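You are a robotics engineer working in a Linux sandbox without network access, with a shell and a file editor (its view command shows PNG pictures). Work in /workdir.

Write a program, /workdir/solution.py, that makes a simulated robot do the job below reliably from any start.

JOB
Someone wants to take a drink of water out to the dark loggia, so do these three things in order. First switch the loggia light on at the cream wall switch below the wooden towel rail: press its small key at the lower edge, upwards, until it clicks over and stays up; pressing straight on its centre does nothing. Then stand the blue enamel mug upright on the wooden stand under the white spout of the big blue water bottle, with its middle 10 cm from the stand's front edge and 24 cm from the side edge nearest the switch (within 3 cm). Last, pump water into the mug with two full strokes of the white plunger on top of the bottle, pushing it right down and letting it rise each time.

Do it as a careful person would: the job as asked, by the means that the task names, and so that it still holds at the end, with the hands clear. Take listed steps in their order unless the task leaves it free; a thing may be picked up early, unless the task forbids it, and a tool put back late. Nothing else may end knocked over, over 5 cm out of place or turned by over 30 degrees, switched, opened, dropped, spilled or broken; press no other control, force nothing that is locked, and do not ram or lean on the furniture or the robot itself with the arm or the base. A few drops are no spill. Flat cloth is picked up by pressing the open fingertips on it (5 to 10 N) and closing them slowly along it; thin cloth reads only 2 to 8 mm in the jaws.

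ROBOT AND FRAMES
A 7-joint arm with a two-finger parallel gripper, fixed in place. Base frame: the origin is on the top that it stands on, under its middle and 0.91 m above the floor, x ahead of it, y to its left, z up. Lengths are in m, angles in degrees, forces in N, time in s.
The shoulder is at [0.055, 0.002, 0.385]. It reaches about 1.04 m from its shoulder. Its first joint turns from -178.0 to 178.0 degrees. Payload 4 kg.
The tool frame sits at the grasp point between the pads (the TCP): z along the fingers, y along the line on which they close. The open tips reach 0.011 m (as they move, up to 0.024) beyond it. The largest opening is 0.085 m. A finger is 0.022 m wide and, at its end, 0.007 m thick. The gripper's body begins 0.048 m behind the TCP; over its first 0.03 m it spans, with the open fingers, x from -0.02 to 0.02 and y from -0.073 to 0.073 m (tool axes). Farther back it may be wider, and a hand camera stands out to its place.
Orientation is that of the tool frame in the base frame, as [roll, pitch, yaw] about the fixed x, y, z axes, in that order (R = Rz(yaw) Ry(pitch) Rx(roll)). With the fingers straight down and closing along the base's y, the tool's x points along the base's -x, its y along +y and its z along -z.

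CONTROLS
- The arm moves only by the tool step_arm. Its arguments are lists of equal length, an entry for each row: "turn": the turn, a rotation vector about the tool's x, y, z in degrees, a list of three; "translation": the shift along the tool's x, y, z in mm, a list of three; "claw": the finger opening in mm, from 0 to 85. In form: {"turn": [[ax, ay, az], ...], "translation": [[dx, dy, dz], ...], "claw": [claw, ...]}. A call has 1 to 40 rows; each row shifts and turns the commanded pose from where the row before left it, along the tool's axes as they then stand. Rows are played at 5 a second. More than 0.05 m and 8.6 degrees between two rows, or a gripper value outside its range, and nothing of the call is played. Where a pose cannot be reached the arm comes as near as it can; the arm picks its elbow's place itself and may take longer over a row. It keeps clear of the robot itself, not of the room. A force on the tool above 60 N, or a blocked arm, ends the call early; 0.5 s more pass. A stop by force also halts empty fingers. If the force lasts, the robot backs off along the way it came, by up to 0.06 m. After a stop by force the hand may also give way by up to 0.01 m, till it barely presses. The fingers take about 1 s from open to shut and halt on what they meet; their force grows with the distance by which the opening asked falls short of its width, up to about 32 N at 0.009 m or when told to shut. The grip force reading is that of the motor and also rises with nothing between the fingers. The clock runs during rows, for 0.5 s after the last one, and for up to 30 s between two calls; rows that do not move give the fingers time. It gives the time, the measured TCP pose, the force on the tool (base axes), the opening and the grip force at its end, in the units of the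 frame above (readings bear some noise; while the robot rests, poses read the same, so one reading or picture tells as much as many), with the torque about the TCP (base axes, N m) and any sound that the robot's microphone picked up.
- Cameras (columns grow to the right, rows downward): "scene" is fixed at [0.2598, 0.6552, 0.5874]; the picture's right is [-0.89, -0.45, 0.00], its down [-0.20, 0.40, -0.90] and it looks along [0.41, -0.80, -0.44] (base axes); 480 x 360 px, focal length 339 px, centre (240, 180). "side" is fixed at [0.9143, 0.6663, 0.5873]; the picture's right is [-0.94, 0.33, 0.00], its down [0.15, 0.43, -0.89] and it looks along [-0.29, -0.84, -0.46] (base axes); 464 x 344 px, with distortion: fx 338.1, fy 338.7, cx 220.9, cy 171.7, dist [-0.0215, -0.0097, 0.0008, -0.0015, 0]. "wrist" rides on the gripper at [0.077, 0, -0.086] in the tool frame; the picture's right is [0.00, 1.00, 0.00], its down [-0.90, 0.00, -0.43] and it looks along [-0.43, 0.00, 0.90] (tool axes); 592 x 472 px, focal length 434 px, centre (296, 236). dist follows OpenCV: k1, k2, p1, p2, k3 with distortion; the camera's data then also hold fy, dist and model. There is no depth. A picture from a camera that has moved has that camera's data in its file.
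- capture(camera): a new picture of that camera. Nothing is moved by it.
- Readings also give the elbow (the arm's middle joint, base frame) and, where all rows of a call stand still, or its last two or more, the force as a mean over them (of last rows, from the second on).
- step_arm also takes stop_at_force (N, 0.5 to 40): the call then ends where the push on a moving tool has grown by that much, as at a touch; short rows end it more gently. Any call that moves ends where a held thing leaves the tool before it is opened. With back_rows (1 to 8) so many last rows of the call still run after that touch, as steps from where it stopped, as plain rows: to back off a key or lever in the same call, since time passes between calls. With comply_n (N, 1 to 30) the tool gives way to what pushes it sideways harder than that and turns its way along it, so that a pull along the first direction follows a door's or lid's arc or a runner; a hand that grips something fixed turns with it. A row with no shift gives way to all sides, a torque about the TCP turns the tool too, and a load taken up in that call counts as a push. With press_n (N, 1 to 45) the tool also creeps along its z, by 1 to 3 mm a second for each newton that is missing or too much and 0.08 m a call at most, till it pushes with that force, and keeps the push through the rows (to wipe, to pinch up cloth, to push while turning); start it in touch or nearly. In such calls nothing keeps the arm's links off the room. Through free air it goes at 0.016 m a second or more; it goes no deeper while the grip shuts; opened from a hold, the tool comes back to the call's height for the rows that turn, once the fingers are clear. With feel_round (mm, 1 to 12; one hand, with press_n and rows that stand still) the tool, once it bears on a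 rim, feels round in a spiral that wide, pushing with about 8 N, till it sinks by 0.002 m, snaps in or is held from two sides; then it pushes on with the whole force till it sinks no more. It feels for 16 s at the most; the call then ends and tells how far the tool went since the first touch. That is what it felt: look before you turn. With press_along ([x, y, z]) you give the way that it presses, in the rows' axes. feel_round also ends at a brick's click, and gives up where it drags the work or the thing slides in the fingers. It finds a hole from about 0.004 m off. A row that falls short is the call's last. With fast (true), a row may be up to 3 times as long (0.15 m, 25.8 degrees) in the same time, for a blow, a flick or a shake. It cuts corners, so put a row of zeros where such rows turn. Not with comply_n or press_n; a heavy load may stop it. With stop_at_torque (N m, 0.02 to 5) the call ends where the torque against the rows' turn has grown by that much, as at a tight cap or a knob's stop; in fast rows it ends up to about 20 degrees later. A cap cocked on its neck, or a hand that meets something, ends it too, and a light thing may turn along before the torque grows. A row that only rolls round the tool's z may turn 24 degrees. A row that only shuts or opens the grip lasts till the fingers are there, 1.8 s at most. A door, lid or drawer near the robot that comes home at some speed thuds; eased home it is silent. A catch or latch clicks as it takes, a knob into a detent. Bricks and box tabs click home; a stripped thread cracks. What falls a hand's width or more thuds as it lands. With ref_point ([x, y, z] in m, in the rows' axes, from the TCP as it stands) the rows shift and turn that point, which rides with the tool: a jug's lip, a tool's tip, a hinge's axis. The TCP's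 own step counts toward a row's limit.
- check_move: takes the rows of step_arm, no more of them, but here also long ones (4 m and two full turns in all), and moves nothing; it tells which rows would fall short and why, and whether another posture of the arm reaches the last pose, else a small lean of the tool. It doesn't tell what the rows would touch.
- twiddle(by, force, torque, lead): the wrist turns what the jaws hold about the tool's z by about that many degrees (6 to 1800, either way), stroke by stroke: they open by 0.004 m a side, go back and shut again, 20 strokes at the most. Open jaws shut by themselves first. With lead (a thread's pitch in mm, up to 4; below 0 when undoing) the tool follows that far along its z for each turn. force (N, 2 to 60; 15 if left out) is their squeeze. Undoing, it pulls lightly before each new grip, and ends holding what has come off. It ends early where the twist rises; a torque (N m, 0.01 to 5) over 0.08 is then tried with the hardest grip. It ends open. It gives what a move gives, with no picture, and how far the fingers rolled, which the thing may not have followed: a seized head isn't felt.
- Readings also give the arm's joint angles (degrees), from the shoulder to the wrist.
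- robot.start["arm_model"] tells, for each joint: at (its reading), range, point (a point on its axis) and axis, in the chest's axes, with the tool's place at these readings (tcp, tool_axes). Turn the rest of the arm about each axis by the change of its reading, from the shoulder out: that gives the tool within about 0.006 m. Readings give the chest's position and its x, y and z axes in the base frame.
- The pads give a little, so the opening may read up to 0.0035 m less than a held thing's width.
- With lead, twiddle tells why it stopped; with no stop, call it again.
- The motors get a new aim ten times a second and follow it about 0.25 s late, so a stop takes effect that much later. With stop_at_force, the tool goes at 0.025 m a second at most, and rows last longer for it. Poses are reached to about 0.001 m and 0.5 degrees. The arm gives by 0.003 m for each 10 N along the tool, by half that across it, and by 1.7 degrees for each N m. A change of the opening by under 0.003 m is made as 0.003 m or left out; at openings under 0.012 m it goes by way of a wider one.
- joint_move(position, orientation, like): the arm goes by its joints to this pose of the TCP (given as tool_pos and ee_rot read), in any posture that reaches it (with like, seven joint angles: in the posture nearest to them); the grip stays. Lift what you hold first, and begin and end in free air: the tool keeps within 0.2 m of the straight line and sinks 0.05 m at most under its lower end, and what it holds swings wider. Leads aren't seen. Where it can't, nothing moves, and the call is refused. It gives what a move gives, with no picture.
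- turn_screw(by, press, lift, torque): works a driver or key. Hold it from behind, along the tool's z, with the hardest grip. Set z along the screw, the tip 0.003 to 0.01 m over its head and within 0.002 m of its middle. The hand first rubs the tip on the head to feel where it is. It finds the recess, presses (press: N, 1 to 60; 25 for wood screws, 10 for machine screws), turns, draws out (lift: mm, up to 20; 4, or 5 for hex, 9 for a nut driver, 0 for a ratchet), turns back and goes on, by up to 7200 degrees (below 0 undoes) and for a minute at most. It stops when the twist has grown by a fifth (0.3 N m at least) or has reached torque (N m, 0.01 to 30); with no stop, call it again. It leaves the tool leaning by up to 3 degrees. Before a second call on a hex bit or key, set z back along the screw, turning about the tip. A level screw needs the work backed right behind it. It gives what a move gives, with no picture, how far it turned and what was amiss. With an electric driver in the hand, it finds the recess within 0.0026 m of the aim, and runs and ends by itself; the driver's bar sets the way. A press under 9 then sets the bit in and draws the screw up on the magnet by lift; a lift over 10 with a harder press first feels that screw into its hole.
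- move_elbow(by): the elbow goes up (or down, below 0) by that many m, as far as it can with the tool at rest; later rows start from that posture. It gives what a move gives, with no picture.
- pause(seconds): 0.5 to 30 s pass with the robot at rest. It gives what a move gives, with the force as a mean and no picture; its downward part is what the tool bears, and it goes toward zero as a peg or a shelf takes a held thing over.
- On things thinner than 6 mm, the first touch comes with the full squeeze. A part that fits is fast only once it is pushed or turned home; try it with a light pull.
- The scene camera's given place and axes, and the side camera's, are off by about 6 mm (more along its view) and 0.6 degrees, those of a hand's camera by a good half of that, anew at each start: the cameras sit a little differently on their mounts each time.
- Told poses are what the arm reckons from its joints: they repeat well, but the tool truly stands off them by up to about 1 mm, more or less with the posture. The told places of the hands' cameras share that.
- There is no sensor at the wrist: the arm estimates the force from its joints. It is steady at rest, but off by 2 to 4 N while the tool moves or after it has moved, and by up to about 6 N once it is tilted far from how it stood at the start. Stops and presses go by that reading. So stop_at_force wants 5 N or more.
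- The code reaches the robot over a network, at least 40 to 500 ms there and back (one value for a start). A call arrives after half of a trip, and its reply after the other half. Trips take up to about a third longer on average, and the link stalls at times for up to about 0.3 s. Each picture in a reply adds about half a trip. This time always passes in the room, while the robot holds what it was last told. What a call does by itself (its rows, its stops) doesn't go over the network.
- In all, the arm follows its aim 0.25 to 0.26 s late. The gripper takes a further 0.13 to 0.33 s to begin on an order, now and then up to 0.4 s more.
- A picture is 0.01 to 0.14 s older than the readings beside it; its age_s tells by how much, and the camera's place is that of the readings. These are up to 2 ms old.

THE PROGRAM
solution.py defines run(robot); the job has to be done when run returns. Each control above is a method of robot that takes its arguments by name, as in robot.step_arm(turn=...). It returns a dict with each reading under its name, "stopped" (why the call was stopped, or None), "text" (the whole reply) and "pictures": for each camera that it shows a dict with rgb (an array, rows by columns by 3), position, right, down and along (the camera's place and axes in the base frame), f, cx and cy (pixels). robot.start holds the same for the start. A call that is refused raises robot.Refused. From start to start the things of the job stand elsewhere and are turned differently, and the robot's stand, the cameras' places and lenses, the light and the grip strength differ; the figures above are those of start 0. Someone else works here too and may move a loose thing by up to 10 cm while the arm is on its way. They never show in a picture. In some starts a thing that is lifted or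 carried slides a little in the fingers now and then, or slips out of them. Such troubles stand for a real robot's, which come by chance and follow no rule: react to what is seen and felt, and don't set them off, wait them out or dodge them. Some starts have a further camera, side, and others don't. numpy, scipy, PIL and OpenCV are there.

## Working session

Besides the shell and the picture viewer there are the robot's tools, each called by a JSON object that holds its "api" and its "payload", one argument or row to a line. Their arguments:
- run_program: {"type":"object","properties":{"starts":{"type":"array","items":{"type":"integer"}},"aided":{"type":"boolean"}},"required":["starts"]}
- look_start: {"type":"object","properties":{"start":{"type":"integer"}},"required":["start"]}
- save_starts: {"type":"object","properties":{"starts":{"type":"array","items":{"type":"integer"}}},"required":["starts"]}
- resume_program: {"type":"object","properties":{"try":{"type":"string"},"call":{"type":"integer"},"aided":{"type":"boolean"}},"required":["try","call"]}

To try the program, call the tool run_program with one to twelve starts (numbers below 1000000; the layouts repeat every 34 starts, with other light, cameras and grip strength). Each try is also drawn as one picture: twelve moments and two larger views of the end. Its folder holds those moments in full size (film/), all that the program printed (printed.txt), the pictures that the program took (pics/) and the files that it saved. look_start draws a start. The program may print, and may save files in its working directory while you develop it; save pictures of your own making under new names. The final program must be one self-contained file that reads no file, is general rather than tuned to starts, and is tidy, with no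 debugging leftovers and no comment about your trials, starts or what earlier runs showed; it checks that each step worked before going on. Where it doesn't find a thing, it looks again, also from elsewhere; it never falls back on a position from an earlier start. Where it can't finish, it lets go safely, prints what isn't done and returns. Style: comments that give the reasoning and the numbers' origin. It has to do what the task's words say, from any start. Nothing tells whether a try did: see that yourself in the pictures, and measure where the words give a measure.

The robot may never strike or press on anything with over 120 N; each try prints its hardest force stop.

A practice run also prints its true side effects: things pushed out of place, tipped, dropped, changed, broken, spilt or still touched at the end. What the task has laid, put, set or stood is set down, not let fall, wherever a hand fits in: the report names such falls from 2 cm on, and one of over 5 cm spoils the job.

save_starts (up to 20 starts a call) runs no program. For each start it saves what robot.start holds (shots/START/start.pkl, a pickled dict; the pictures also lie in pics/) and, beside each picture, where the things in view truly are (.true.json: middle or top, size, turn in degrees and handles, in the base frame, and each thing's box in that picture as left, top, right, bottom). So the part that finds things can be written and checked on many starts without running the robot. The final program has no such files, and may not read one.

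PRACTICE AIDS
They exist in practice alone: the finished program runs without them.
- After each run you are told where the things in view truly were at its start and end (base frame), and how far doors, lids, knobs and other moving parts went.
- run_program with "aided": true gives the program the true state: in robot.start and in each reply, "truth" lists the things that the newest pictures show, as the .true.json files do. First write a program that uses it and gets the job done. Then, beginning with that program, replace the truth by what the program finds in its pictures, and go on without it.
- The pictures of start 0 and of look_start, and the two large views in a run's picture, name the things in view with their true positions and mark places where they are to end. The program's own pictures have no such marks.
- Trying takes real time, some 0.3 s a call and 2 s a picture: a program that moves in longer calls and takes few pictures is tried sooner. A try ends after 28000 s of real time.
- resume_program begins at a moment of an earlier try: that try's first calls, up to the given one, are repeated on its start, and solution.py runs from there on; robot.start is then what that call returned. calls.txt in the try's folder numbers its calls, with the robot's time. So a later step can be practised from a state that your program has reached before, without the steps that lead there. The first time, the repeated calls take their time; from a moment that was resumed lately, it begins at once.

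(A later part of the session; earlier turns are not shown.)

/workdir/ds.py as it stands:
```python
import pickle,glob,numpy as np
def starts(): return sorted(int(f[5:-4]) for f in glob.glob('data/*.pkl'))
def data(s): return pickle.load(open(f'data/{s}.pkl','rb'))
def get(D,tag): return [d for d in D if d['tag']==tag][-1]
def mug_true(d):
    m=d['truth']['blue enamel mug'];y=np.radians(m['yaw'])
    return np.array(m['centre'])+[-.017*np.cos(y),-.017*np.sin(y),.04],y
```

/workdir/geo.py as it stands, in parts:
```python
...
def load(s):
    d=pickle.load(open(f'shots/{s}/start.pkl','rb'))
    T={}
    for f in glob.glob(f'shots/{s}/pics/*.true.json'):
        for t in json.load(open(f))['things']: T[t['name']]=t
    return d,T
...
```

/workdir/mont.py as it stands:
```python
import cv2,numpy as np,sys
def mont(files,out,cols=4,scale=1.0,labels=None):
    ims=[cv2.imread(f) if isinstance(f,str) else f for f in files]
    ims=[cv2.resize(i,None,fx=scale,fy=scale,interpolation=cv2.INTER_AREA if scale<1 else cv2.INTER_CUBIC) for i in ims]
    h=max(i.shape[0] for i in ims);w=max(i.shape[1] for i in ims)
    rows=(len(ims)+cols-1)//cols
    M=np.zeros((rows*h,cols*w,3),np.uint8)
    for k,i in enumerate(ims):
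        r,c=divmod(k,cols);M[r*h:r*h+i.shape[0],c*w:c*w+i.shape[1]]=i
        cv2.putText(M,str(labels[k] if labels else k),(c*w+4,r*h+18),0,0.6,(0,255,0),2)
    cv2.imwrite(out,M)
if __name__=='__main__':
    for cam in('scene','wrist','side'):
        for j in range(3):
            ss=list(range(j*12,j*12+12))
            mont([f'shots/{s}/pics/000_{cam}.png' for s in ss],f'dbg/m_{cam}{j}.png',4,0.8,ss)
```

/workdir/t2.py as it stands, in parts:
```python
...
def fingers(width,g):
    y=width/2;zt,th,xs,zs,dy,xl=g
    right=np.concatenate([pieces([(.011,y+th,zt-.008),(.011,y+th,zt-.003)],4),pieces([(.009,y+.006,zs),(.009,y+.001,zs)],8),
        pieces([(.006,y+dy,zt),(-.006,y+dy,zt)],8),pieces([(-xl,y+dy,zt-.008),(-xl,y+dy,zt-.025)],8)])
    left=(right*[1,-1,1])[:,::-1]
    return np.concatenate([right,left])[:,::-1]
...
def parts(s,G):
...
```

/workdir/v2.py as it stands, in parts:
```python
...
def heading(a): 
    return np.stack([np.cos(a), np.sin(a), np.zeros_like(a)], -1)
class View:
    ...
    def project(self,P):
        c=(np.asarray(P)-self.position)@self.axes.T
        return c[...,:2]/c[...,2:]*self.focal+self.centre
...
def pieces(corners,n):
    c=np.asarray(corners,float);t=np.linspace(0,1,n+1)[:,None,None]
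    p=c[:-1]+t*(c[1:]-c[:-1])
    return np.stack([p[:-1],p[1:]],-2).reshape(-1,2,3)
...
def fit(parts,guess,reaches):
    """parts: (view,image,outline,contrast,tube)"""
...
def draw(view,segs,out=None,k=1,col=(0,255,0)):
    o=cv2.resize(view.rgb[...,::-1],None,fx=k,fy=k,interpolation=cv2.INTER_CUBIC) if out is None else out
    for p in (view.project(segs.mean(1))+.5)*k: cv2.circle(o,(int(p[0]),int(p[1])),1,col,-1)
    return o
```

View /workdir/dbg/a.png

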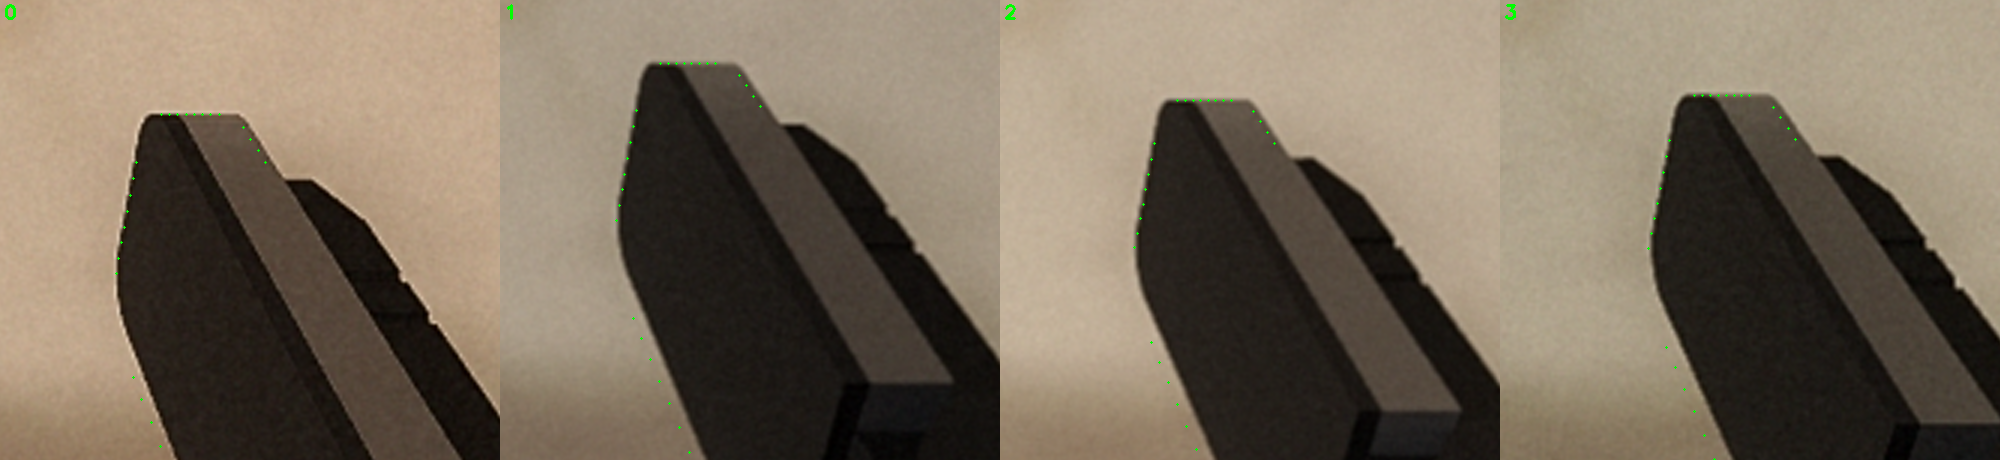

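```bash
cd /workdir; cat > t4.py <<'E'
from v2 import *
from ds import *
from mont import mont
import copy,geo
np.set_printoptions(precision=1,suppress=True,linewidth=200)
E=dict(zip(starts(),np.load('dbg/E.npy')))
def moved(v,e):
    w=copy.copy(v);w.position=v.position+e[:3]@v.axes;w.axes=Rotation.from_rotvec(e[3:]).as_matrix()@v.axes;return w
def arc(c,r,a0,a1,n=14): return pieces(c+r*heading(np.linspace(a0,a1,n+1)),1)[:,::-1]
ims=[]
for s in (0,16,21,25):
    D=data(s);parts=[];pl=np.array(D[0]['truth']['water pump plunger']['handles'][0])
    for t in('over','survey','hover'):
        v=moved(View(get(D,t)['pic']),E[s]);d=v.position-pl;a=np.arctan2(d[1],d[0])
        if t!='hover':
            parts+=[(v,v.white,lambda x,a=a:arc(pl+[0,0,x[1]],x[0],a+1.6,a+4.7),.05,0),
                (v,v.teal,lambda x,a=a:arc(pl+[0,0,x[3]],x[2],a-1.3,a+1.3),.02,0),
                (v,v.teal,lambda x,a=a:np.concatenate([pieces([pl+x[2]*heading(np.array(a+k*1.4))+[0,0,z] for z in (-.05,-.09)[::k]],6) for k in(1,-1)]),.02,0),
                (v,-v.teal,lambda x,a=a:arc(pl+[0,0,x[5]],x[4],a-1.3,a+1.3),.02,0)]
        else:
            parts+=[(v,v.white,lambda x,a=a:arc(pl+[0,0,x[1]],x[0],a+1.2,a+5.1),.05,0),(v,-v.teal,lambda x,a=a:arc(pl+[0,0,x[5]],x[4],a-1.,a+1.),.02,0),
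            (v,v.teal,lambda x,a=a:arc(pl+[0,0,x[3]],x[2],a-.8,a+.8),.02,0)]
    x,q=fit(parts,[.029,-.002,.038,-.10,.027,-.04],(12,8,5,3,2));print(s,x*1000,np.array(q))
    v=parts[4][0];o=None
    for p in parts[4:8]:o=draw(v,p[2](x),o,k=2)
    ims.append(o[0:460,500:1184])
    if s==0:
        L=[]
        for vv in (moved(View(geo.load(0)[0]['pictures']['wrist']),E[0]),View(geo.load(0)[0]['pictures']['scene'])):
            Z,Y=np.meshgrid(np.arange(.14,-.06,-.0005),np.arange(-.06,.24,.0005),indexing='ij')
            uv=vv.project(np.stack([np.full_like(Y,pl[0]),pl[1]+Y,Z],-1)).astype(np.float32)
            o=cv2.remap(vv.rgb[...,::-1].copy(),uv[...,0],uv[...,1],cv2.INTER_CUBIC)
            for y in(0,.05,.1,.15,.177):cv2.line(o,(int((y+.06)/.0005),0),(int((y+.06)/.0005),400),(0,255,0))
            for z in(0,.05,.1):cv2.line(o,(0,int((.14-z)/.0005)),(600,int((.14-z)/.0005)),(0,255,0))
            L.append(o)
mont(ims+L,'dbg/a.png',3)
E
python3 t4.py
```

```text
0 [  34.3   -2.7   29.7 -200.2   27.   -40. ] [0.  0.  0.5 0.  0.  0.  0.6 0.  0.4 0.  0. ]
16 [  39.5  -17.4   28.6 -131.2   43.   -37.2] [0.  0.1 0.4 0.7 0.  0.  0.2 0.4 0.4 0.6 0. ]
21 [  38.2  -17.6   29.1 -197.8   41.9  -40.6] [0.1 0.  0.4 0.6 0.2 0.  0.4 0.6 0.3 0.3 0. ]
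25 [ 42.1 -15.5  31.5 -45.9  40.4 -49.8] [0.1 0.9 0.7 0.4 0.1 0.7 0.3 0.4 0.3 0.9 0.9]
```

View /workdir/dbg/a.png

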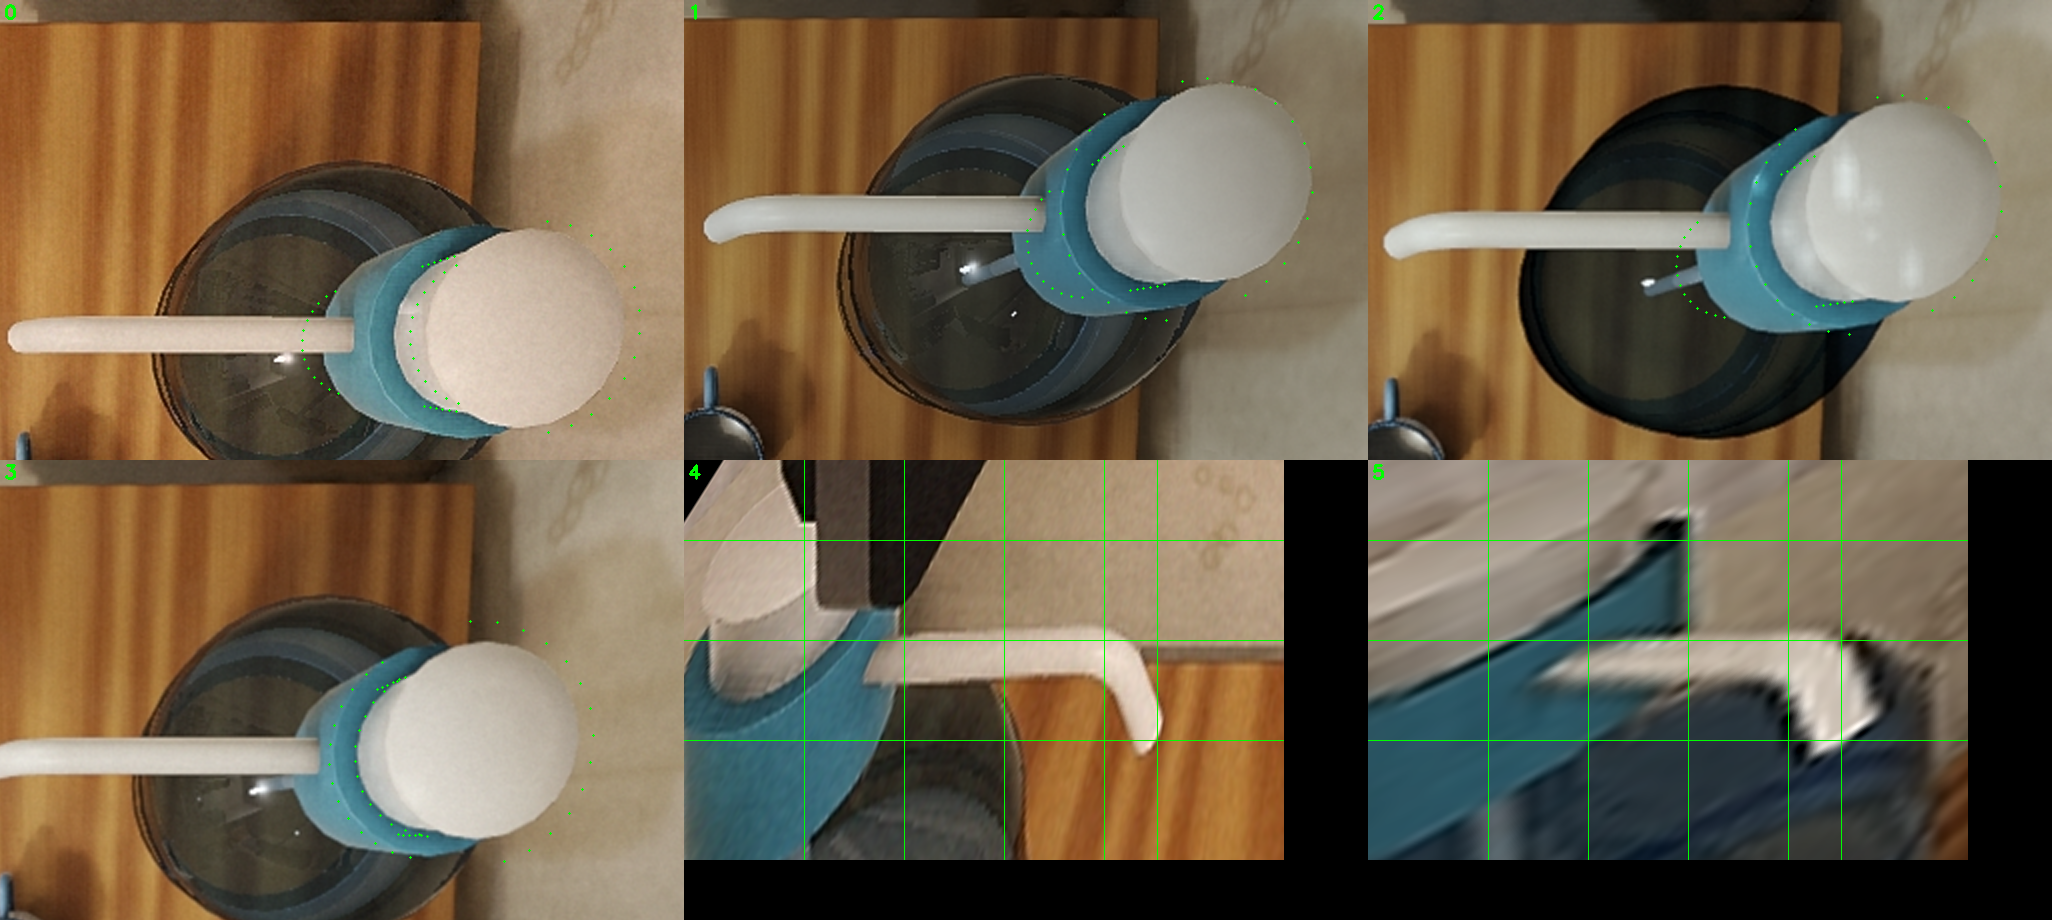

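```bash
cd /workdir; sed -i 's/n+1)),1)\[:,::-1\]/n+1)),1)/; s/(-.05,-.09)\[::k\]/(-.09,-.05)[::k]/; s/\[.029,-.002,.038,-.10,.027,-.04\]/[.032,-.006,.04,-.12,.030,-.048]/' t4.py; sed -i 's/mont(ims+L/mont(ims/; s/a.png.,3)/a.png'"'"',2,0.8)/' t4.py; python3 t4.py
```

```text
0 [  33.1  -10.    40.4 -118.4   30.8  -47.6] [1.  0.6 0.7 1.  0.6 0.5 0.7 1.  0.9 1.  0.6]
16 [  33.5  -10.3   39.4 -120.1   32.5  -42.4] [0.4 0.5 0.8 0.7 0.1 0.6 0.7 0.5 0.8 0.7 0.1]
21 [  31.2   -7.7   41.  -118.5   32.   -46.3] [0.6 0.6 0.5 0.8 0.5 0.6 0.5 0.6 0.3 0.9 0.6]
25 [  33.7  -11.    40.8 -115.9   31.7  -44.9] [1.  0.6 0.8 0.9 0.3 0.6 0.6 0.6 0.8 0.9 0.3]
```

View /workdir/dbg/a.png

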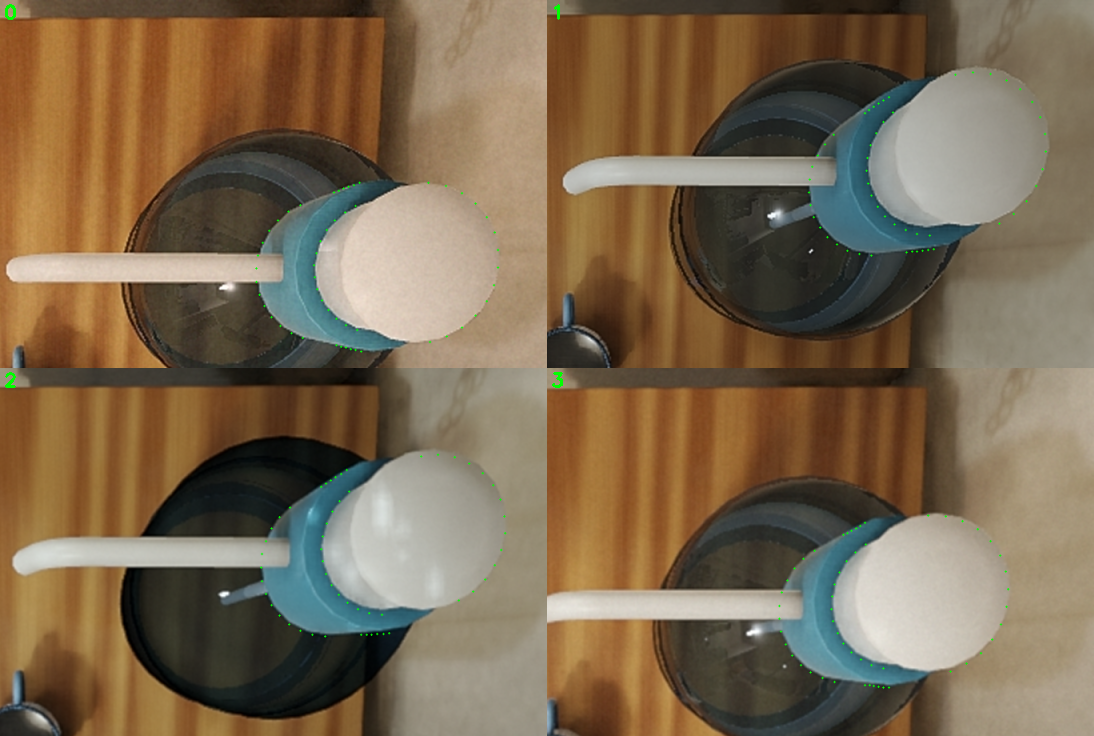

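```bash
cd /workdir; cat > main.py <<'E'
"""Switch the loggia light on, stand the mug under the spout, and pump two strokes into it.

Everything is located with the wrist camera, because the wall or the arm can hide things from
the fixed cameras: the outline of each thing, whose size is known, is fitted to the edges in a
picture. Each step is checked by sight and touch before the next one begins.

Lengths are in m and angles in radians, in the base frame, unless a name or comment says otherwise.
"""
from collections import namedtuple
from itertools import product

import cv2
import numpy as np
from scipy.ndimage import map_coordinates
from scipy.optimize import least_squares
from scipy.spatial.transform import Rotation

UP = np.array([0.0, 0.0, 1.0])

# From the job's words.
FROM_FRONT, FROM_SIDE, TOLERANCE = 0.10, 0.24, 0.03
STROKES = 2

# From the robot's description.
BASE_OVER_FLOOR = 0.91
FINGER_HALF_WIDTH = 0.011
OPEN_TIP, SHUT_TIP = 0.011, 0.024        # how far the tips reach beyond the TCP
OPEN, SHUT = 85, 0                       # openings, mm

# Sizes of the things, measured in close pictures.
STAND_WIDTH, STAND_DEPTH, STAND_HEIGHT = 0.48, 0.44, 0.585
SIDE_GAP = 0.055                         # free room beside the stand, up to door frame and counter
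SLOT_WIDTH = 0.0215                      # the black slot in which the switch's key slides
KEY_FOOT, KEY_TRAVEL = 0.034, 0.014      # the lower edge of the key when off, under the slot's top
RIM_RADIUS, RIM_TUBE, RIM_HEIGHT = 0.0405, 0.0025, 0.079     # the mug's dark rolled rim
HANDLE_REACH = 0.075                     # from the mug's axis
BOTTLE_RADIUS, BOTTLE_HEIGHT = 0.102, 0.32
PUMP_HEIGHT, PUMP_TRAVEL = 0.438, 0.030  # the plunger's top over the stand, and its stroke
# The pump's round edges as (radius, depth under the plunger's top).
CAP, SKIRT, COLLAR = (0.0335, 0.010), (0.031, 0.046), (0.040, 0.118)
# The spout's middle line in the same terms, ending at the outlet.
SPOUT = np.array([(0.05, 0.072), (0.10, 0.070), (0.145, 0.069), (0.162, 0.080), (0.175, 0.108)])
SPOUT_TUBE = 0.007

# The stream stays inside the mug up to this far from its axis: inner radius 0.037, less the
# stream's own width.
CATCH_RADIUS = 0.028
# The mug is 0.082 wide, too close to the 0.085 opening, so its wall is pinched at the rim.
PINCH_RADIUS, PINCH_DEPTH, PINCH_OPENING = 0.039, 0.003, 46
# Leaning this far, the wrist passes 0.12 m in front of the spout, which hangs 0.25 m over the rim.
LEAN = np.radians(25)
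LIFT = 0.015                             # clears the flat top, and a slipping mug lands upright
# Balls (x, y, z, radius in the tool frame) that cover the fingers, the body, the cameras and,
# last, the wrist.
HAND = np.array([(0, 0.03, 0.01, 0.015), (0, -0.03, 0.01, 0.015), (0, 0.05, -0.06, 0.025),
                 (0, -0.05, -0.06, 0.025), (0, 0, -0.10, 0.05), (-0.05, 0, -0.11, 0.03),
                 (0.077, 0, -0.09, 0.035), (0.06, 0, -0.16, 0.05), (0, 0, -0.17, 0.05),
                 (0, 0, -0.24, 0.055), (0, 0, -0.31, 0.07)])
SHOULDER = np.array([0.055, 0.002, 0.385])
WRIST_REACH = 0.715                      # the arm's 1.04 less the hand's 0.31, not quite stretched


class GiveUp(Exception):
    """The job cannot be taken further; the message says why."""


# ---------------------------------------------------------------------------------- geometry

def heading(angle):
    """The level unit vector(s) at this angle from the base's x."""
    angle = np.asarray(angle, float)
    return np.stack([np.cos(angle), np.sin(angle), np.zeros_like(angle)], -1)


def azimuth(vector):
    return np.arctan2(vector[1], vector[0])


def wrap(angle):
    return (angle + np.pi) % (2 * np.pi) - np.pi


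def level_distance(a, b):
    return np.linalg.norm((np.asarray(a) - b)[..., :2], axis=-1)


def tool_axes(fingers, camera_side):
    """The tool's axes (columns) for fingers along one direction and the camera towards another."""
    z = fingers / np.linalg.norm(fingers)
    x = camera_side - z * (camera_side @ z)
    x = x / np.linalg.norm(x)
    return np.column_stack([x, np.cross(z, x), z])


def grid(*ranges):
    """All offsets within (reach, step) along x, y and z."""
    axes = [np.arange(-reach, reach + step / 2, step) for reach, step in ranges]
    return np.stack(np.meshgrid(*axes), -1).reshape(-1, 3)


def pieces(corners, count=1):
    """Cut a line through these corners into short pieces: an array [piece, end, xyz]."""
    corners = np.asarray(corners, float)
    points = corners[:-1] + np.linspace(0, 1, count + 1)[:, None, None] * np.diff(corners, axis=0)
    return np.stack([points[:-1], points[1:]], -2).reshape(-1, 2, 3)


def arc(centre, radius, middle=0.0, half=np.pi, count=48):
    """Pieces of a level circle, anticlockwise from above, so that its inside is on their left."""
    return pieces(centre + radius * heading(np.linspace(middle - half, middle + half, count + 1)))


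class Stand(namedtuple("Stand", "centre yaw")):
    """The stand's top. 'across' runs along its front edge, towards the wall with the switch."""

    @property
    def across(self):
        return heading(self.yaw)

    @property
    def front(self):
        return heading(self.yaw + np.pi / 2)

    @property
    def corner(self):
        """Where the front edge meets the side edge nearest the switch."""
        return self.centre + self.across * STAND_WIDTH / 2 + self.front * STAND_DEPTH / 2

    @property
    def goal(self):
        return self.corner - self.across * FROM_SIDE - self.front * FROM_FRONT

    def outline(self):
        wide, deep = self.across * STAND_WIDTH, self.front * STAND_DEPTH
        return pieces(self.corner - np.array([0 * wide, wide, wide + deep, deep, 0 * wide]), 20)


class Pump(namedtuple("Pump", "top yaw")):
    """The middle of the plunger's top, and the direction of the spout."""

    @property
    def spout(self):
        return self.top + SPOUT[:, :1] * heading(self.yaw) - SPOUT[:, 1:] * UP

    @property
    def outlet(self):
        return self.spout[-1]


Mug = namedtuple("Mug", "rim handle")    # the middle of the rim, and the direction of the handle
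Scene = namedtuple("Scene", "stand pump mug")


# ------------------------------------------------------------------------------------ seeing

# An edge to look for. 'shape' turns parameters into pieces; 'image' is higher on their left by
# at least 'contrast' over 2 px or, if they are the middle of a tube of radius 'tube', inside it.
Edge = namedtuple("Edge", "image contrast shape tube", defaults=[0.0])


class View:
    """A wrist picture, with the camera's place corrected by its mounting error (camera axes)."""

    def __init__(self, picture, mount_error):
        self.picture = picture
        self.axes = np.array([picture["right"], picture["down"], picture["along"]], float)
        self.position = np.asarray(picture["position"], float) + mount_error @ self.axes
        self.focal = picture["f"]
        self.middle = np.array([picture["cx"], picture["cy"]]) - 0.5     # as an array index
        smooth = cv2.GaussianBlur(np.asarray(picture["rgb"], np.float32), (0, 0), 0.7)
        r, g, b = np.moveaxis(smooth, -1, 0)
        # Logarithms and colour ratios make an edge's contrast independent of the brightness;
        # the added constants keep the grain of dark pixels from counting.
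        total = r + g + b + 30
        self.light, self.red, self.white = np.log(total / 3 + 10), np.log(r + 20), np.log(b + 20)
        self.wood, self.teal, self.blue = (g - b) / total, (g - r) / total, (b - r) / total

    def depth(self, points):
        return (points - self.position) @ self.axes[2]

    def project(self, points):
        local = (points - self.position) @ self.axes.T
        return local[..., :2] / local[..., 2:] * self.focal + self.middle

    def on_plane(self, pixel, point, normal):
        """Where the pixel's ray meets the plane through 'point'."""
        ray = np.append((np.asarray(pixel) - self.middle) / self.focal, 1.0) @ self.axes
        return self.position + ray * ((point - self.position) @ normal) / (ray @ normal)

    @staticmethod
    def sample(image, pixels):
        return map_coordinates(image, [pixels[..., 1], pixels[..., 0]], order=1, cval=np.nan)

    def value_at(self, image, points):
        return self.sample(image, self.project(points))

    def response(self, edge, parts, offsets):
        """The edge's strength at these pixel offsets to the left of each piece."""
        ends = self.project(parts)
        middle, run = ends.mean(-2), ends[..., 1, :] - ends[..., 0, :]
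        left = run[..., ::-1] * [1, -1] / (np.linalg.norm(run, axis=-1, keepdims=True) + 1e-9)

        def rise(offset):
            pixels = middle[..., None, :] + left[..., None, :] * offset[..., None]
            step = left[..., None, :]
            return self.sample(edge.image, pixels + step) - self.sample(edge.image, pixels - step)

        if edge.tube:
            radius = (edge.tube * self.focal / self.depth(parts.mean(-2)))[..., None]
            strength = (rise(offsets - radius) - rise(offsets + radius)) / 2
        else:
            strength = rise(offsets)
        return np.nan_to_num(strength), middle, left

    def score(self, edge, candidates, blur):
        """For each candidate set of pieces, the share of it that lies on such an edge.

        The blur (px) widens the edges to the candidates' spacing. Strengths are capped, so that
        a whole faint outline beats a part of a glaring one.
        """
        wide = edge._replace(image=cv2.GaussianBlur(edge.image, (0, 0), blur))
        strength = self.response(wide, candidates, np.zeros(1))[0]
        return np.clip(strength / edge.contrast, -1, 1).mean((-2, -1))

    def fit(self, edges, guess, reaches):
        """Fit the parameters to the edges, which are sought within ever fewer pixels.

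        Returns the parameters and, for each edge, the share of its pieces that then lie on it.
        """
        params = np.array(guess, float)
        for reach in reaches:
            offsets, found = np.arange(-reach, reach + 0.1, 0.25), []
            for edge in edges:
                strength, middle, left = self.response(edge, edge.shape(params), offsets)
                peak = offsets[strength.argmax(1)]
                seen = (strength.max(1) > edge.contrast) & (np.abs(peak) < reach)
                found.append((middle + left * peak[:, None], left, seen))

            def misses(x):
                return [((self.project(edge.shape(x)).mean(1) - pixel) * left).sum(1) * seen
                        for edge, (pixel, left, seen) in zip(edges, found)]

            # The weak pull to the last estimate holds parameters that no seen edge fixes.
            last = params
            params = least_squares(lambda x: np.concatenate(misses(x) + [20 * (x - last)]), last,
                                   loss="cauchy", f_scale=max(0.5, reach / 4), x_scale=1e-3).x
        return params, [np.mean(seen & (np.abs(miss) < 1.5))
                        for miss, (_, _, seen) in zip(misses(params), found)]


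def find_mount_error(view, position, axes, opening):
    """The camera's true place less its told one, from the open fingers against the light wall."""
    inner, side, tip = opening / 2, FINGER_HALF_WIDTH, OPEN_TIP
    finger = np.concatenate([
        pieces([(-0.0086, inner, tip - 0.021), (-0.0086, inner, tip - 0.008)], 8),  # pad's far side
        pieces([(-0.003, inner, tip), (0.007, inner, tip)], 8),                     # pad's end
        pieces([(side, inner + 0.001, tip), (side, inner + 0.006, tip)], 8)])       # tip's near edge
    outline = np.concatenate([finger, (finger * [1, -1, 1])[:, ::-1]]) @ axes.T + position
    edge = Edge(view.light, 0.1, lambda error: outline - error @ view.axes)
    errors = grid(*[(0.016, 0.002)] * 3)         # four times the stated mounting error
    scores = view.score(edge, outline - (errors @ view.axes)[:, None, None], 3)
    error, (share,) = view.fit([edge], errors[scores.argmax()], (8, 4, 2, 2))
    return error if share > 0.7 else None


def find_stand(view, near=None):
    """The stand's top, which is yellower than both the red floor and the pale walls."""
    edge = Edge(view.wood, 0.015, lambda x: Stand(x[:3], x[3]).outline())
    if near is None:
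        below = view.on_plane(view.middle, UP * (STAND_HEIGHT - BASE_OVER_FLOOR), UP)
        centres, best = below + grid((0.3, 0.012), (0.42, 0.012), (0.04, 0.04)), -1.0
        for yaw in np.radians(np.arange(-16, 17, 4)):
            outline = Stand(np.zeros(3), yaw).outline()[::3]
            scores = view.score(edge, outline + centres[:, None, None], 3)
            if scores.max() > best:
                best, near = scores.max(), Stand(centres[scores.argmax()], yaw)
    x, (share,) = view.fit([edge], [*near.centre, near.yaw], (12, 6, 3, 2))
    return Stand(x[:3], x[3]) if share > 0.5 else None       # the bottle hides up to a fifth


def fit_slot(view, top, stand, reaches):
    """Refine the middle of the slot's top edge from its upper part, which the key never covers."""
    side, down = stand.front * SLOT_WIDTH / 2, -0.001 * UP
    outline = np.concatenate([pieces([side + 12 * down, side + 2 * down], 8),
                              pieces([0.8 * side, -0.8 * side], 10),
                              pieces([2 * down - side, 12 * down - side], 8)])
    top, (share,) = view.fit([Edge(view.light, 0.2, lambda x: outline + x)], top, reaches)
    return top if share > 0.75 else None


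def find_slot(view, stand):
    """The switch's slot: a black patch of the right size in the light wall beside the stand."""
    wall = stand.corner + stand.across * SIDE_GAP
    surround = cv2.morphologyEx(view.light, cv2.MORPH_CLOSE, np.ones((95, 95), np.uint8))
    dark = (surround - view.light > np.log(2.2)).astype(np.uint8)
    for left, upper, width, height, _ in cv2.connectedComponentsWithStats(dark)[2][1:]:
        guess = view.on_plane((left + (width - 1) / 2, upper - 0.5), wall, stand.across)
        scale = width * view.depth(guess) / view.focal / SLOT_WIDTH
        if 0.7 < scale < 1.4 and 0.6 * width < height < 2.2 * width:
            top = fit_slot(view, guess, stand, (8, 4, 2, 2))
            if top is not None:
                return top
    return None


def key_is_up(view, slot):
    """A raised key covers the upper part of the slot and bares the black lower part."""
    upper, lower = (view.value_at(view.light, slot - np.outer(depths, UP)).mean()
                    for depths in (np.linspace(0.008, 0.014, 7), np.linspace(0.029, 0.034, 7)))
    return upper - lower > np.log(1.8)


def plunger_edges(view, near):
    """The white cap against what is behind it, and its skirt against the teal collar."""
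    facing = azimuth(view.position - near)
    return [Edge(view.white, 0.05, lambda x: arc(x[:3] - CAP[1] * UP, CAP[0], facing + np.pi, 1.5, 16)),
            Edge(-view.teal, 0.02, lambda x: arc(x[:3] - SKIRT[1] * UP, SKIRT[0], facing, 1.2, 16))]


def find_pump(view, stand):
    """The pump, starting from its collar, which is the most teal thing over the stand."""
    spots = stand.centre + (PUMP_HEIGHT - 0.08) * UP + grid((0.22, 0.005), (0.22, 0.005), (0, 1))
    teal = np.nan_to_num(view.value_at(cv2.GaussianBlur(view.teal, (0, 0), 5), spots), nan=-1)
    near = spots[teal.argmax()] + 0.08 * UP
    shifts = grid((0.07, 0.002), (0.07, 0.002), (0, 1))
    for _ in range(2):                           # which side faces the camera depends on the place
        facing = azimuth(view.position - near)
        edges = plunger_edges(view, near) + [
            Edge(view.teal, 0.02, lambda x: arc(x[:3] - COLLAR[1] * UP, COLLAR[0], facing, 1.4, 16))]
        scores = sum(view.score(e, e.shape(near) + shifts[:, None, None], 1.5) for e in edges)
        near = near + shifts[scores.argmax()]

    # The spout runs out towards the front; its level part shows its direction.
    spout = Edge(view.white, 0.15, lambda x: pieces(Pump(x[:3], x[3]).spout[:3], 10), SPOUT_TUBE)
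    yaws = azimuth(stand.front) + np.radians(np.arange(-80, 81))
    scores = view.score(spout, np.array([spout.shape(np.append(near, yaw)) for yaw in yaws]), 1.5)

    def standing(edge):
        return edge._replace(shape=lambda x: edge.shape(np.array([x[0], x[1], near[2], x[2]])))

    x, shares = view.fit([standing(edge) for edge in edges + [spout]],
                         [*near[:2], yaws[scores.argmax()]], (5, 3, 2))
    found = np.mean(shares[:3]) > 0.45 and shares[3] > 0.7
    return Pump(np.append(x[:2], near[2]), x[2]) if found else None


def rim_edge(view):
    """The rim has less red in it than the wood, the white inside and the light blue wall."""
    return Edge(-view.red, 0.08, lambda x: arc(x[:3], RIM_RADIUS), RIM_TUBE)


def find_rim(view, near, reach, least_share):
    """The middle of the rim at the height of 'near' and within 'reach' of it, or None."""
    edge = rim_edge(view)
    centres = near + grid((reach, 0.002), (reach, 0.002), (0, 1))
    # No wood shows inside a mug. This rules out most of the stand, and rings in its grain.
    inside = arc(np.zeros(3), 0.7 * RIM_RADIUS, count=8)[:, 0] + centres[:, None]
    wooden = np.nan_to_num(view.value_at(view.wood, inside)) > 0.12
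    centres = centres[wooden.sum(1) <= 1]
    if not len(centres):
        return None
    blur = 0.001 * view.focal / view.depth(near)     # half the candidates' spacing, in px
    scores = view.score(edge._replace(contrast=0.2), edge.shape(np.zeros(3)) + centres[:, None, None], blur)
    level = edge._replace(shape=lambda x: edge.shape(np.append(x, near[2])))
    x, (share,) = view.fit([level], centres[scores.argmax(), :2], (3 * blur + 1, 2, 2))
    return np.append(x, near[2]) if share > least_share else None


def find_mug(view, stand):
    """The upright mug anywhere on the stand, seen from above."""
    rim = find_rim(view, stand.centre + RIM_HEIGHT * UP, STAND_WIDTH / 2, 0.6)
    if rim is None:
        return None
    # The handle is a blue bar with something less blue on both sides; wood and white count alike.
    blue = np.maximum(view.blue, -0.03)
    angles = np.radians(np.arange(0, 360, 2))
    bar = rim - 0.014 * UP + heading(angles)[:, None] * np.linspace(0.05, 0.068, 7)[:, None]
    aside = 0.014 * heading(angles + np.pi / 2)[:, None]
    sides = np.maximum(view.value_at(blue, bar + aside), view.value_at(blue, bar - aside))
    scores = np.nan_to_num(view.value_at(blue, bar) - sides).mean(1)
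    return Mug(rim, angles[scores.argmax()]) if scores.max() > 0.04 else None


def find_rim_closely(view, near):
    """The rim from near by, where its size in the picture also gives its height."""
    rim = find_rim(view, near, 0.016, 0.0)
    if rim is None:
        return None
    rim, (share,) = view.fit([rim_edge(view)], rim, (8, 4, 2, 2))
    return rim if share > 0.4 else None          # the fingers and the picture's border hide a part


def find_held_foot(view, rim):
    """The middle of the held mug's foot. The mug may have sunk or swung in the fingers."""
    edge = rim_edge(view)
    centres = rim + grid((0.012, 0.002), (0.012, 0.002), (0.02, 0.002))
    scores = view.score(edge._replace(contrast=0.2), edge.shape(np.zeros(3)) + centres[:, None, None], 4)

    def tilt(x):                                 # in units of the rim's radius, to scale like a length
        return Rotation.from_rotvec([x[3] / RIM_RADIUS, x[4] / RIM_RADIUS, 0]).as_matrix()

    tilted = edge._replace(shape=lambda x: edge.shape(np.zeros(3)) @ tilt(x).T + x[:3])
    x, (share,) = view.fit([tilted], [*centres[scores.argmax()], 0, 0], (14, 8, 4, 3))
    return x[:3] - RIM_HEIGHT * tilt(x)[:, 2] if share > 0.35 else None
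E
cat > t5.py <<'E'
import main as M, time, numpy as np, cv2
from ds import *
np.set_printoptions(precision=1,suppress=True,linewidth=250)
log=[]
_f=M.View.fit
def fit(self,*a):
    r=_f(self,*a);log.append(np.round(np.array(r[1])*100).astype(int).tolist());return r
M.View.fit=fit
def sh():
    r=' '.join(map(str,log));log.clear();return r
mm=lambda a,b:None if a is None else (a-b)*1000
import sys
E=dict(zip(starts(),np.load('dbg/E.npy')))
what=sys.argv[1]
for s in starts():
    D=data(s);T=D[0]['truth'];Z=np.zeros(3)
    goal=np.array(T['water pump cup spot']['top']);pl=np.array(T['water pump plunger']['handles'][0]);sw=np.array(T['loggia light switch']['centre'])+[.008,0,.0263]
    ST=M.Stand(goal-[0,.12,0],0)
    d=get(D,'nearopen');e=M.find_mount_error(M.View(d['pic'],Z),d['pos'],d['rot'],d['width']);a=sh()
    V=lambda t:M.View(get(D,t)['pic'],e)
    if what=='sw':
        d=get(D,'far');e2=M.find_mount_error(M.View(d['pic'],Z),d['pos'],d['rot'],d['width'])
        print(s,'cal',e*1000,mm(e,E[s][:3]),a,mm(e2,e),sh(),end=' | ')
        t=time.time();st=M.find_stand(M.View(get(D,'over')['pic'],Z));print('stand',mm(st.goal,goal),round(np.degrees(st.yaw),1),sh(),round(time.time()-t,1),end=' | ')
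        sl=M.find_slot(V('far'),st);print('slot',mm(sl,sw),sh(),end=' ');sl=M.find_slot(V('nearopen'),st);print(mm(sl,sw),sh(),M.key_is_up(V('near'),sl),M.key_is_up(V('on'),sl))
    if what=='sv':
        for tag in('over','survey','check'):
            t=time.time();v=V(tag);st=M.find_stand(v,ST);a=sh();p=M.find_pump(v,st);b=sh();m=M.find_mug(v,st);mt,y=mug_true(get(D,tag))
            print(s,tag,'goal',mm(st.goal,goal),a,'pump',p and mm(p.top,pl),p and mm(p.outlet,pl+[0,.175,-.108])[:2],b,'mug',m and mm(m.rim,mt),m and round(np.degrees(M.wrap(m.handle-y))),sh(),round(time.time()-t,1))
    if what=='near':
        print(s,end=' ')
        for tag in('pre0.1','pre0.055','pre0.025','pre0','placed'):
            mt,y=mug_true(get(D,tag));print(mm(M.find_rim_closely(V(tag),mt+[.005,-.006,.004]),mt),sh().split(' ')[-1],end=' ')
        for tag in('lift','carry'):
            d=get(D,tag);mt,y=mug_true(d);print('|',mm(M.find_held_foot(V(tag),mt+[.004,.003,.005]),mt-[0,0,.08]),sh(),d['truth']['blue enamel mug']['tilt'],end=' ')
        print()
E
python3 t5.py sw; python3 t5.py sv; python3 t5.py near
```

```text
0 cal [ 4.  -1.8  8.3] [-2.2 -0.1 -1.2] [98] [ 0.5 -0.7 -0. ] [90] | stand [-1.2  3.4 17.8] -0.1 [70] 1.0 | slot [ 3.6  0.2 -0.2] [100] [-1.6  0.7  1. ] [100] False True
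2 cal [2.7 1.3 4.8] [-0.9 -0.1  0.3] [100] [-0.1 -0.3 -0.5] [98] | stand [-0.6  6.  10.7] 0.5 [68] 1.0 | slot [ 8.9  0.9 -3.1] [100] [ 1.   0.1 -0.4] [100] False True
5 cal [-0.7 -3.2 -0.6] [ 0.2 -0.5  1. ] [100] [-0.2  0.3 -0.3] [100] | stand [-6.7  0.7 -3.4] 0.5 [61] 1.0 | slot [ 8.5  0.9 -2.1] [100] [ 1.7 -0.1  1.4] [100] False True
0 over goal [ 0.  -0.6  9.4] [72] pump [0.3 0.6 9.4] [0.  0.6] [81, 100, 50, 100] mug [ 1.8 -6.1  8.4] 0 [94] 0.7
0 survey goal [ 1.  -0.5  4.4] [57] pump [ 1.5 -0.2  4.4] [ 0.7 -0.2] [62, 100, 44, 100] mug [ 1.8 -5.3  3.4] 0 [90] 0.7
0 check goal [ 2.  -4.2 -2.5] [65] pump [ 1.4 -2.9 -2.5] [ 1.9 -2.9] [56, 100, 50, 100] mug [ 1.6 -4.7 -3.5] 1 [90] 0.6
2 over goal [-2.5  3.7  5.8] [70] pump [-0.2  1.4  5.8] [-0.6  1.4] [100, 100, 62, 100] mug [ 1.7 -2.9  4.8] 0 [85] 0.6
2 survey goal [-3.   3.3  1.9] [56] pump [-0.6  0.4  1.9] [0.  0.4] [62, 94, 50, 100] mug [ 0.2 -2.4  0.9] 0 [88] 0.7
2 check goal [ 0.8 -0.3 -4. ] [56] pump [ 1.1 -1.4 -4. ] [ 0.7 -1.4] [44, 100, 44, 100] mug [ 1.5 -1.6 -5. ] 1 [79] 0.7
5 over goal [-4.9  4.2  1.1] [59] pump [-1.2  1.6  1.1] [-2.2  1.6] [100, 100, 50, 100] mug [-1.3 -0.6  0.1] 0 [98] 0.6
5 survey goal [-4.9  5.7  3.5] [62] pump [-1.   1.8  3.5] [-0.4  1.8] [50, 100, 50, 100] mug [-1.3  0.2  2.5] 0 [85] 0.7
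5 check goal [-5.   4.8  3.1] [61] pump [-1.   1.4  3.1] [-1.   1.4] [44, 100, 44, 100] mug [-1.7 -0.1  2.1] 1 [79] 0.7
0 [2.5 9.8 6.4] [81] [0.8 5.  2.3] [62] [0.8 5.4 2.1] [62] None [21] [-7.5  7.2  6.4] [85] | [-1.4  4.3 -0.5] [44] 0 | [ 49.7 -28.5 -16.8] [44] 4 
2 [1.4 8.8 4.8] [83] [-0.4  7.   2. ] [58] [-2.   7.5  2. ] [46] None [17] [-8.2  6.6  4.2] [81] | [-4.4  4.7 -2. ] [46] 0 | None [31] 0 
5 [ 2.  10.1  5.9] [81] [-0.4  6.9  2.2] [62] [1.  5.1 0.9] [69] None [40] [-7.9  6.8  5.3] [83] | [-0.9  4.4 -1.8] [46] 0 | None [33] 0 
8 Traceback (most recent call last):
  File "/workdir/t5.py", line 23, in <module>
    print(s,'cal',e*1000,mm(e,E[s][:3]),a,mm(e2,e),sh(),end=' | ')
                  ~^~~~~
TypeError: unsupported operand type(s) for *: 'NoneType' and 'int'
Traceback (most recent call last):
  File "/workdir/t5.py", line 28, in <module>
    t=time.time();v=V(tag);st=M.find_stand(v,ST);a=sh();p=M.find_pump(v,st);b=sh();m=M.find_mug(v,st);mt,y=mug_true(get(D,tag))
                    ~^^^^^
  File "/workdir/t5.py", line 20, in <lambda>
    V=lambda t:M.View(get(D,t)['pic'],e)
               ~~~~~~^^^^^^^^^^^^^^^^^^^
  File "/workdir/main.py", line 167, in __init__
    self.position = np.asarray(picture["position"], float) + mount_error @ self.axes
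                                                             ~~~~~~~~~~~~^~~~~~~~~~~
ValueError: matmul: Input operand 0 does not have enough dimensions (has 0, gufunc core with signature (n?,k),(k,m?)->(n?,m?) requires 1)
Traceback (most recent call last):
  File "/workdir/t5.py", line 33, in <module>
    mt,y=mug_true(get(D,tag));print(mm(M.find_rim_closely(V(tag),mt+[.005,-.006,.004]),mt),sh().split(' ')[-1],end=' ')
                                                          ~^^^^^
  File "/workdir/t5.py", line 20, in <lambda>
    V=lambda t:M.View(get(D,t)['pic'],e)
               ~~~~~~^^^^^^^^^^^^^^^^^^^
  File "/workdir/main.py", line 167, in __init__
    self.position = np.asarray(picture["position"], float) + mount_error @ self.axes
                                                             ~~~~~~~~~~~~^~~~~~~~~~~
ValueError: matmul: Input operand 0 does not have enough dimensions (has 0, gufunc core with signature (n?,k),(k,m?)->(n?,m?) requires 1)
```

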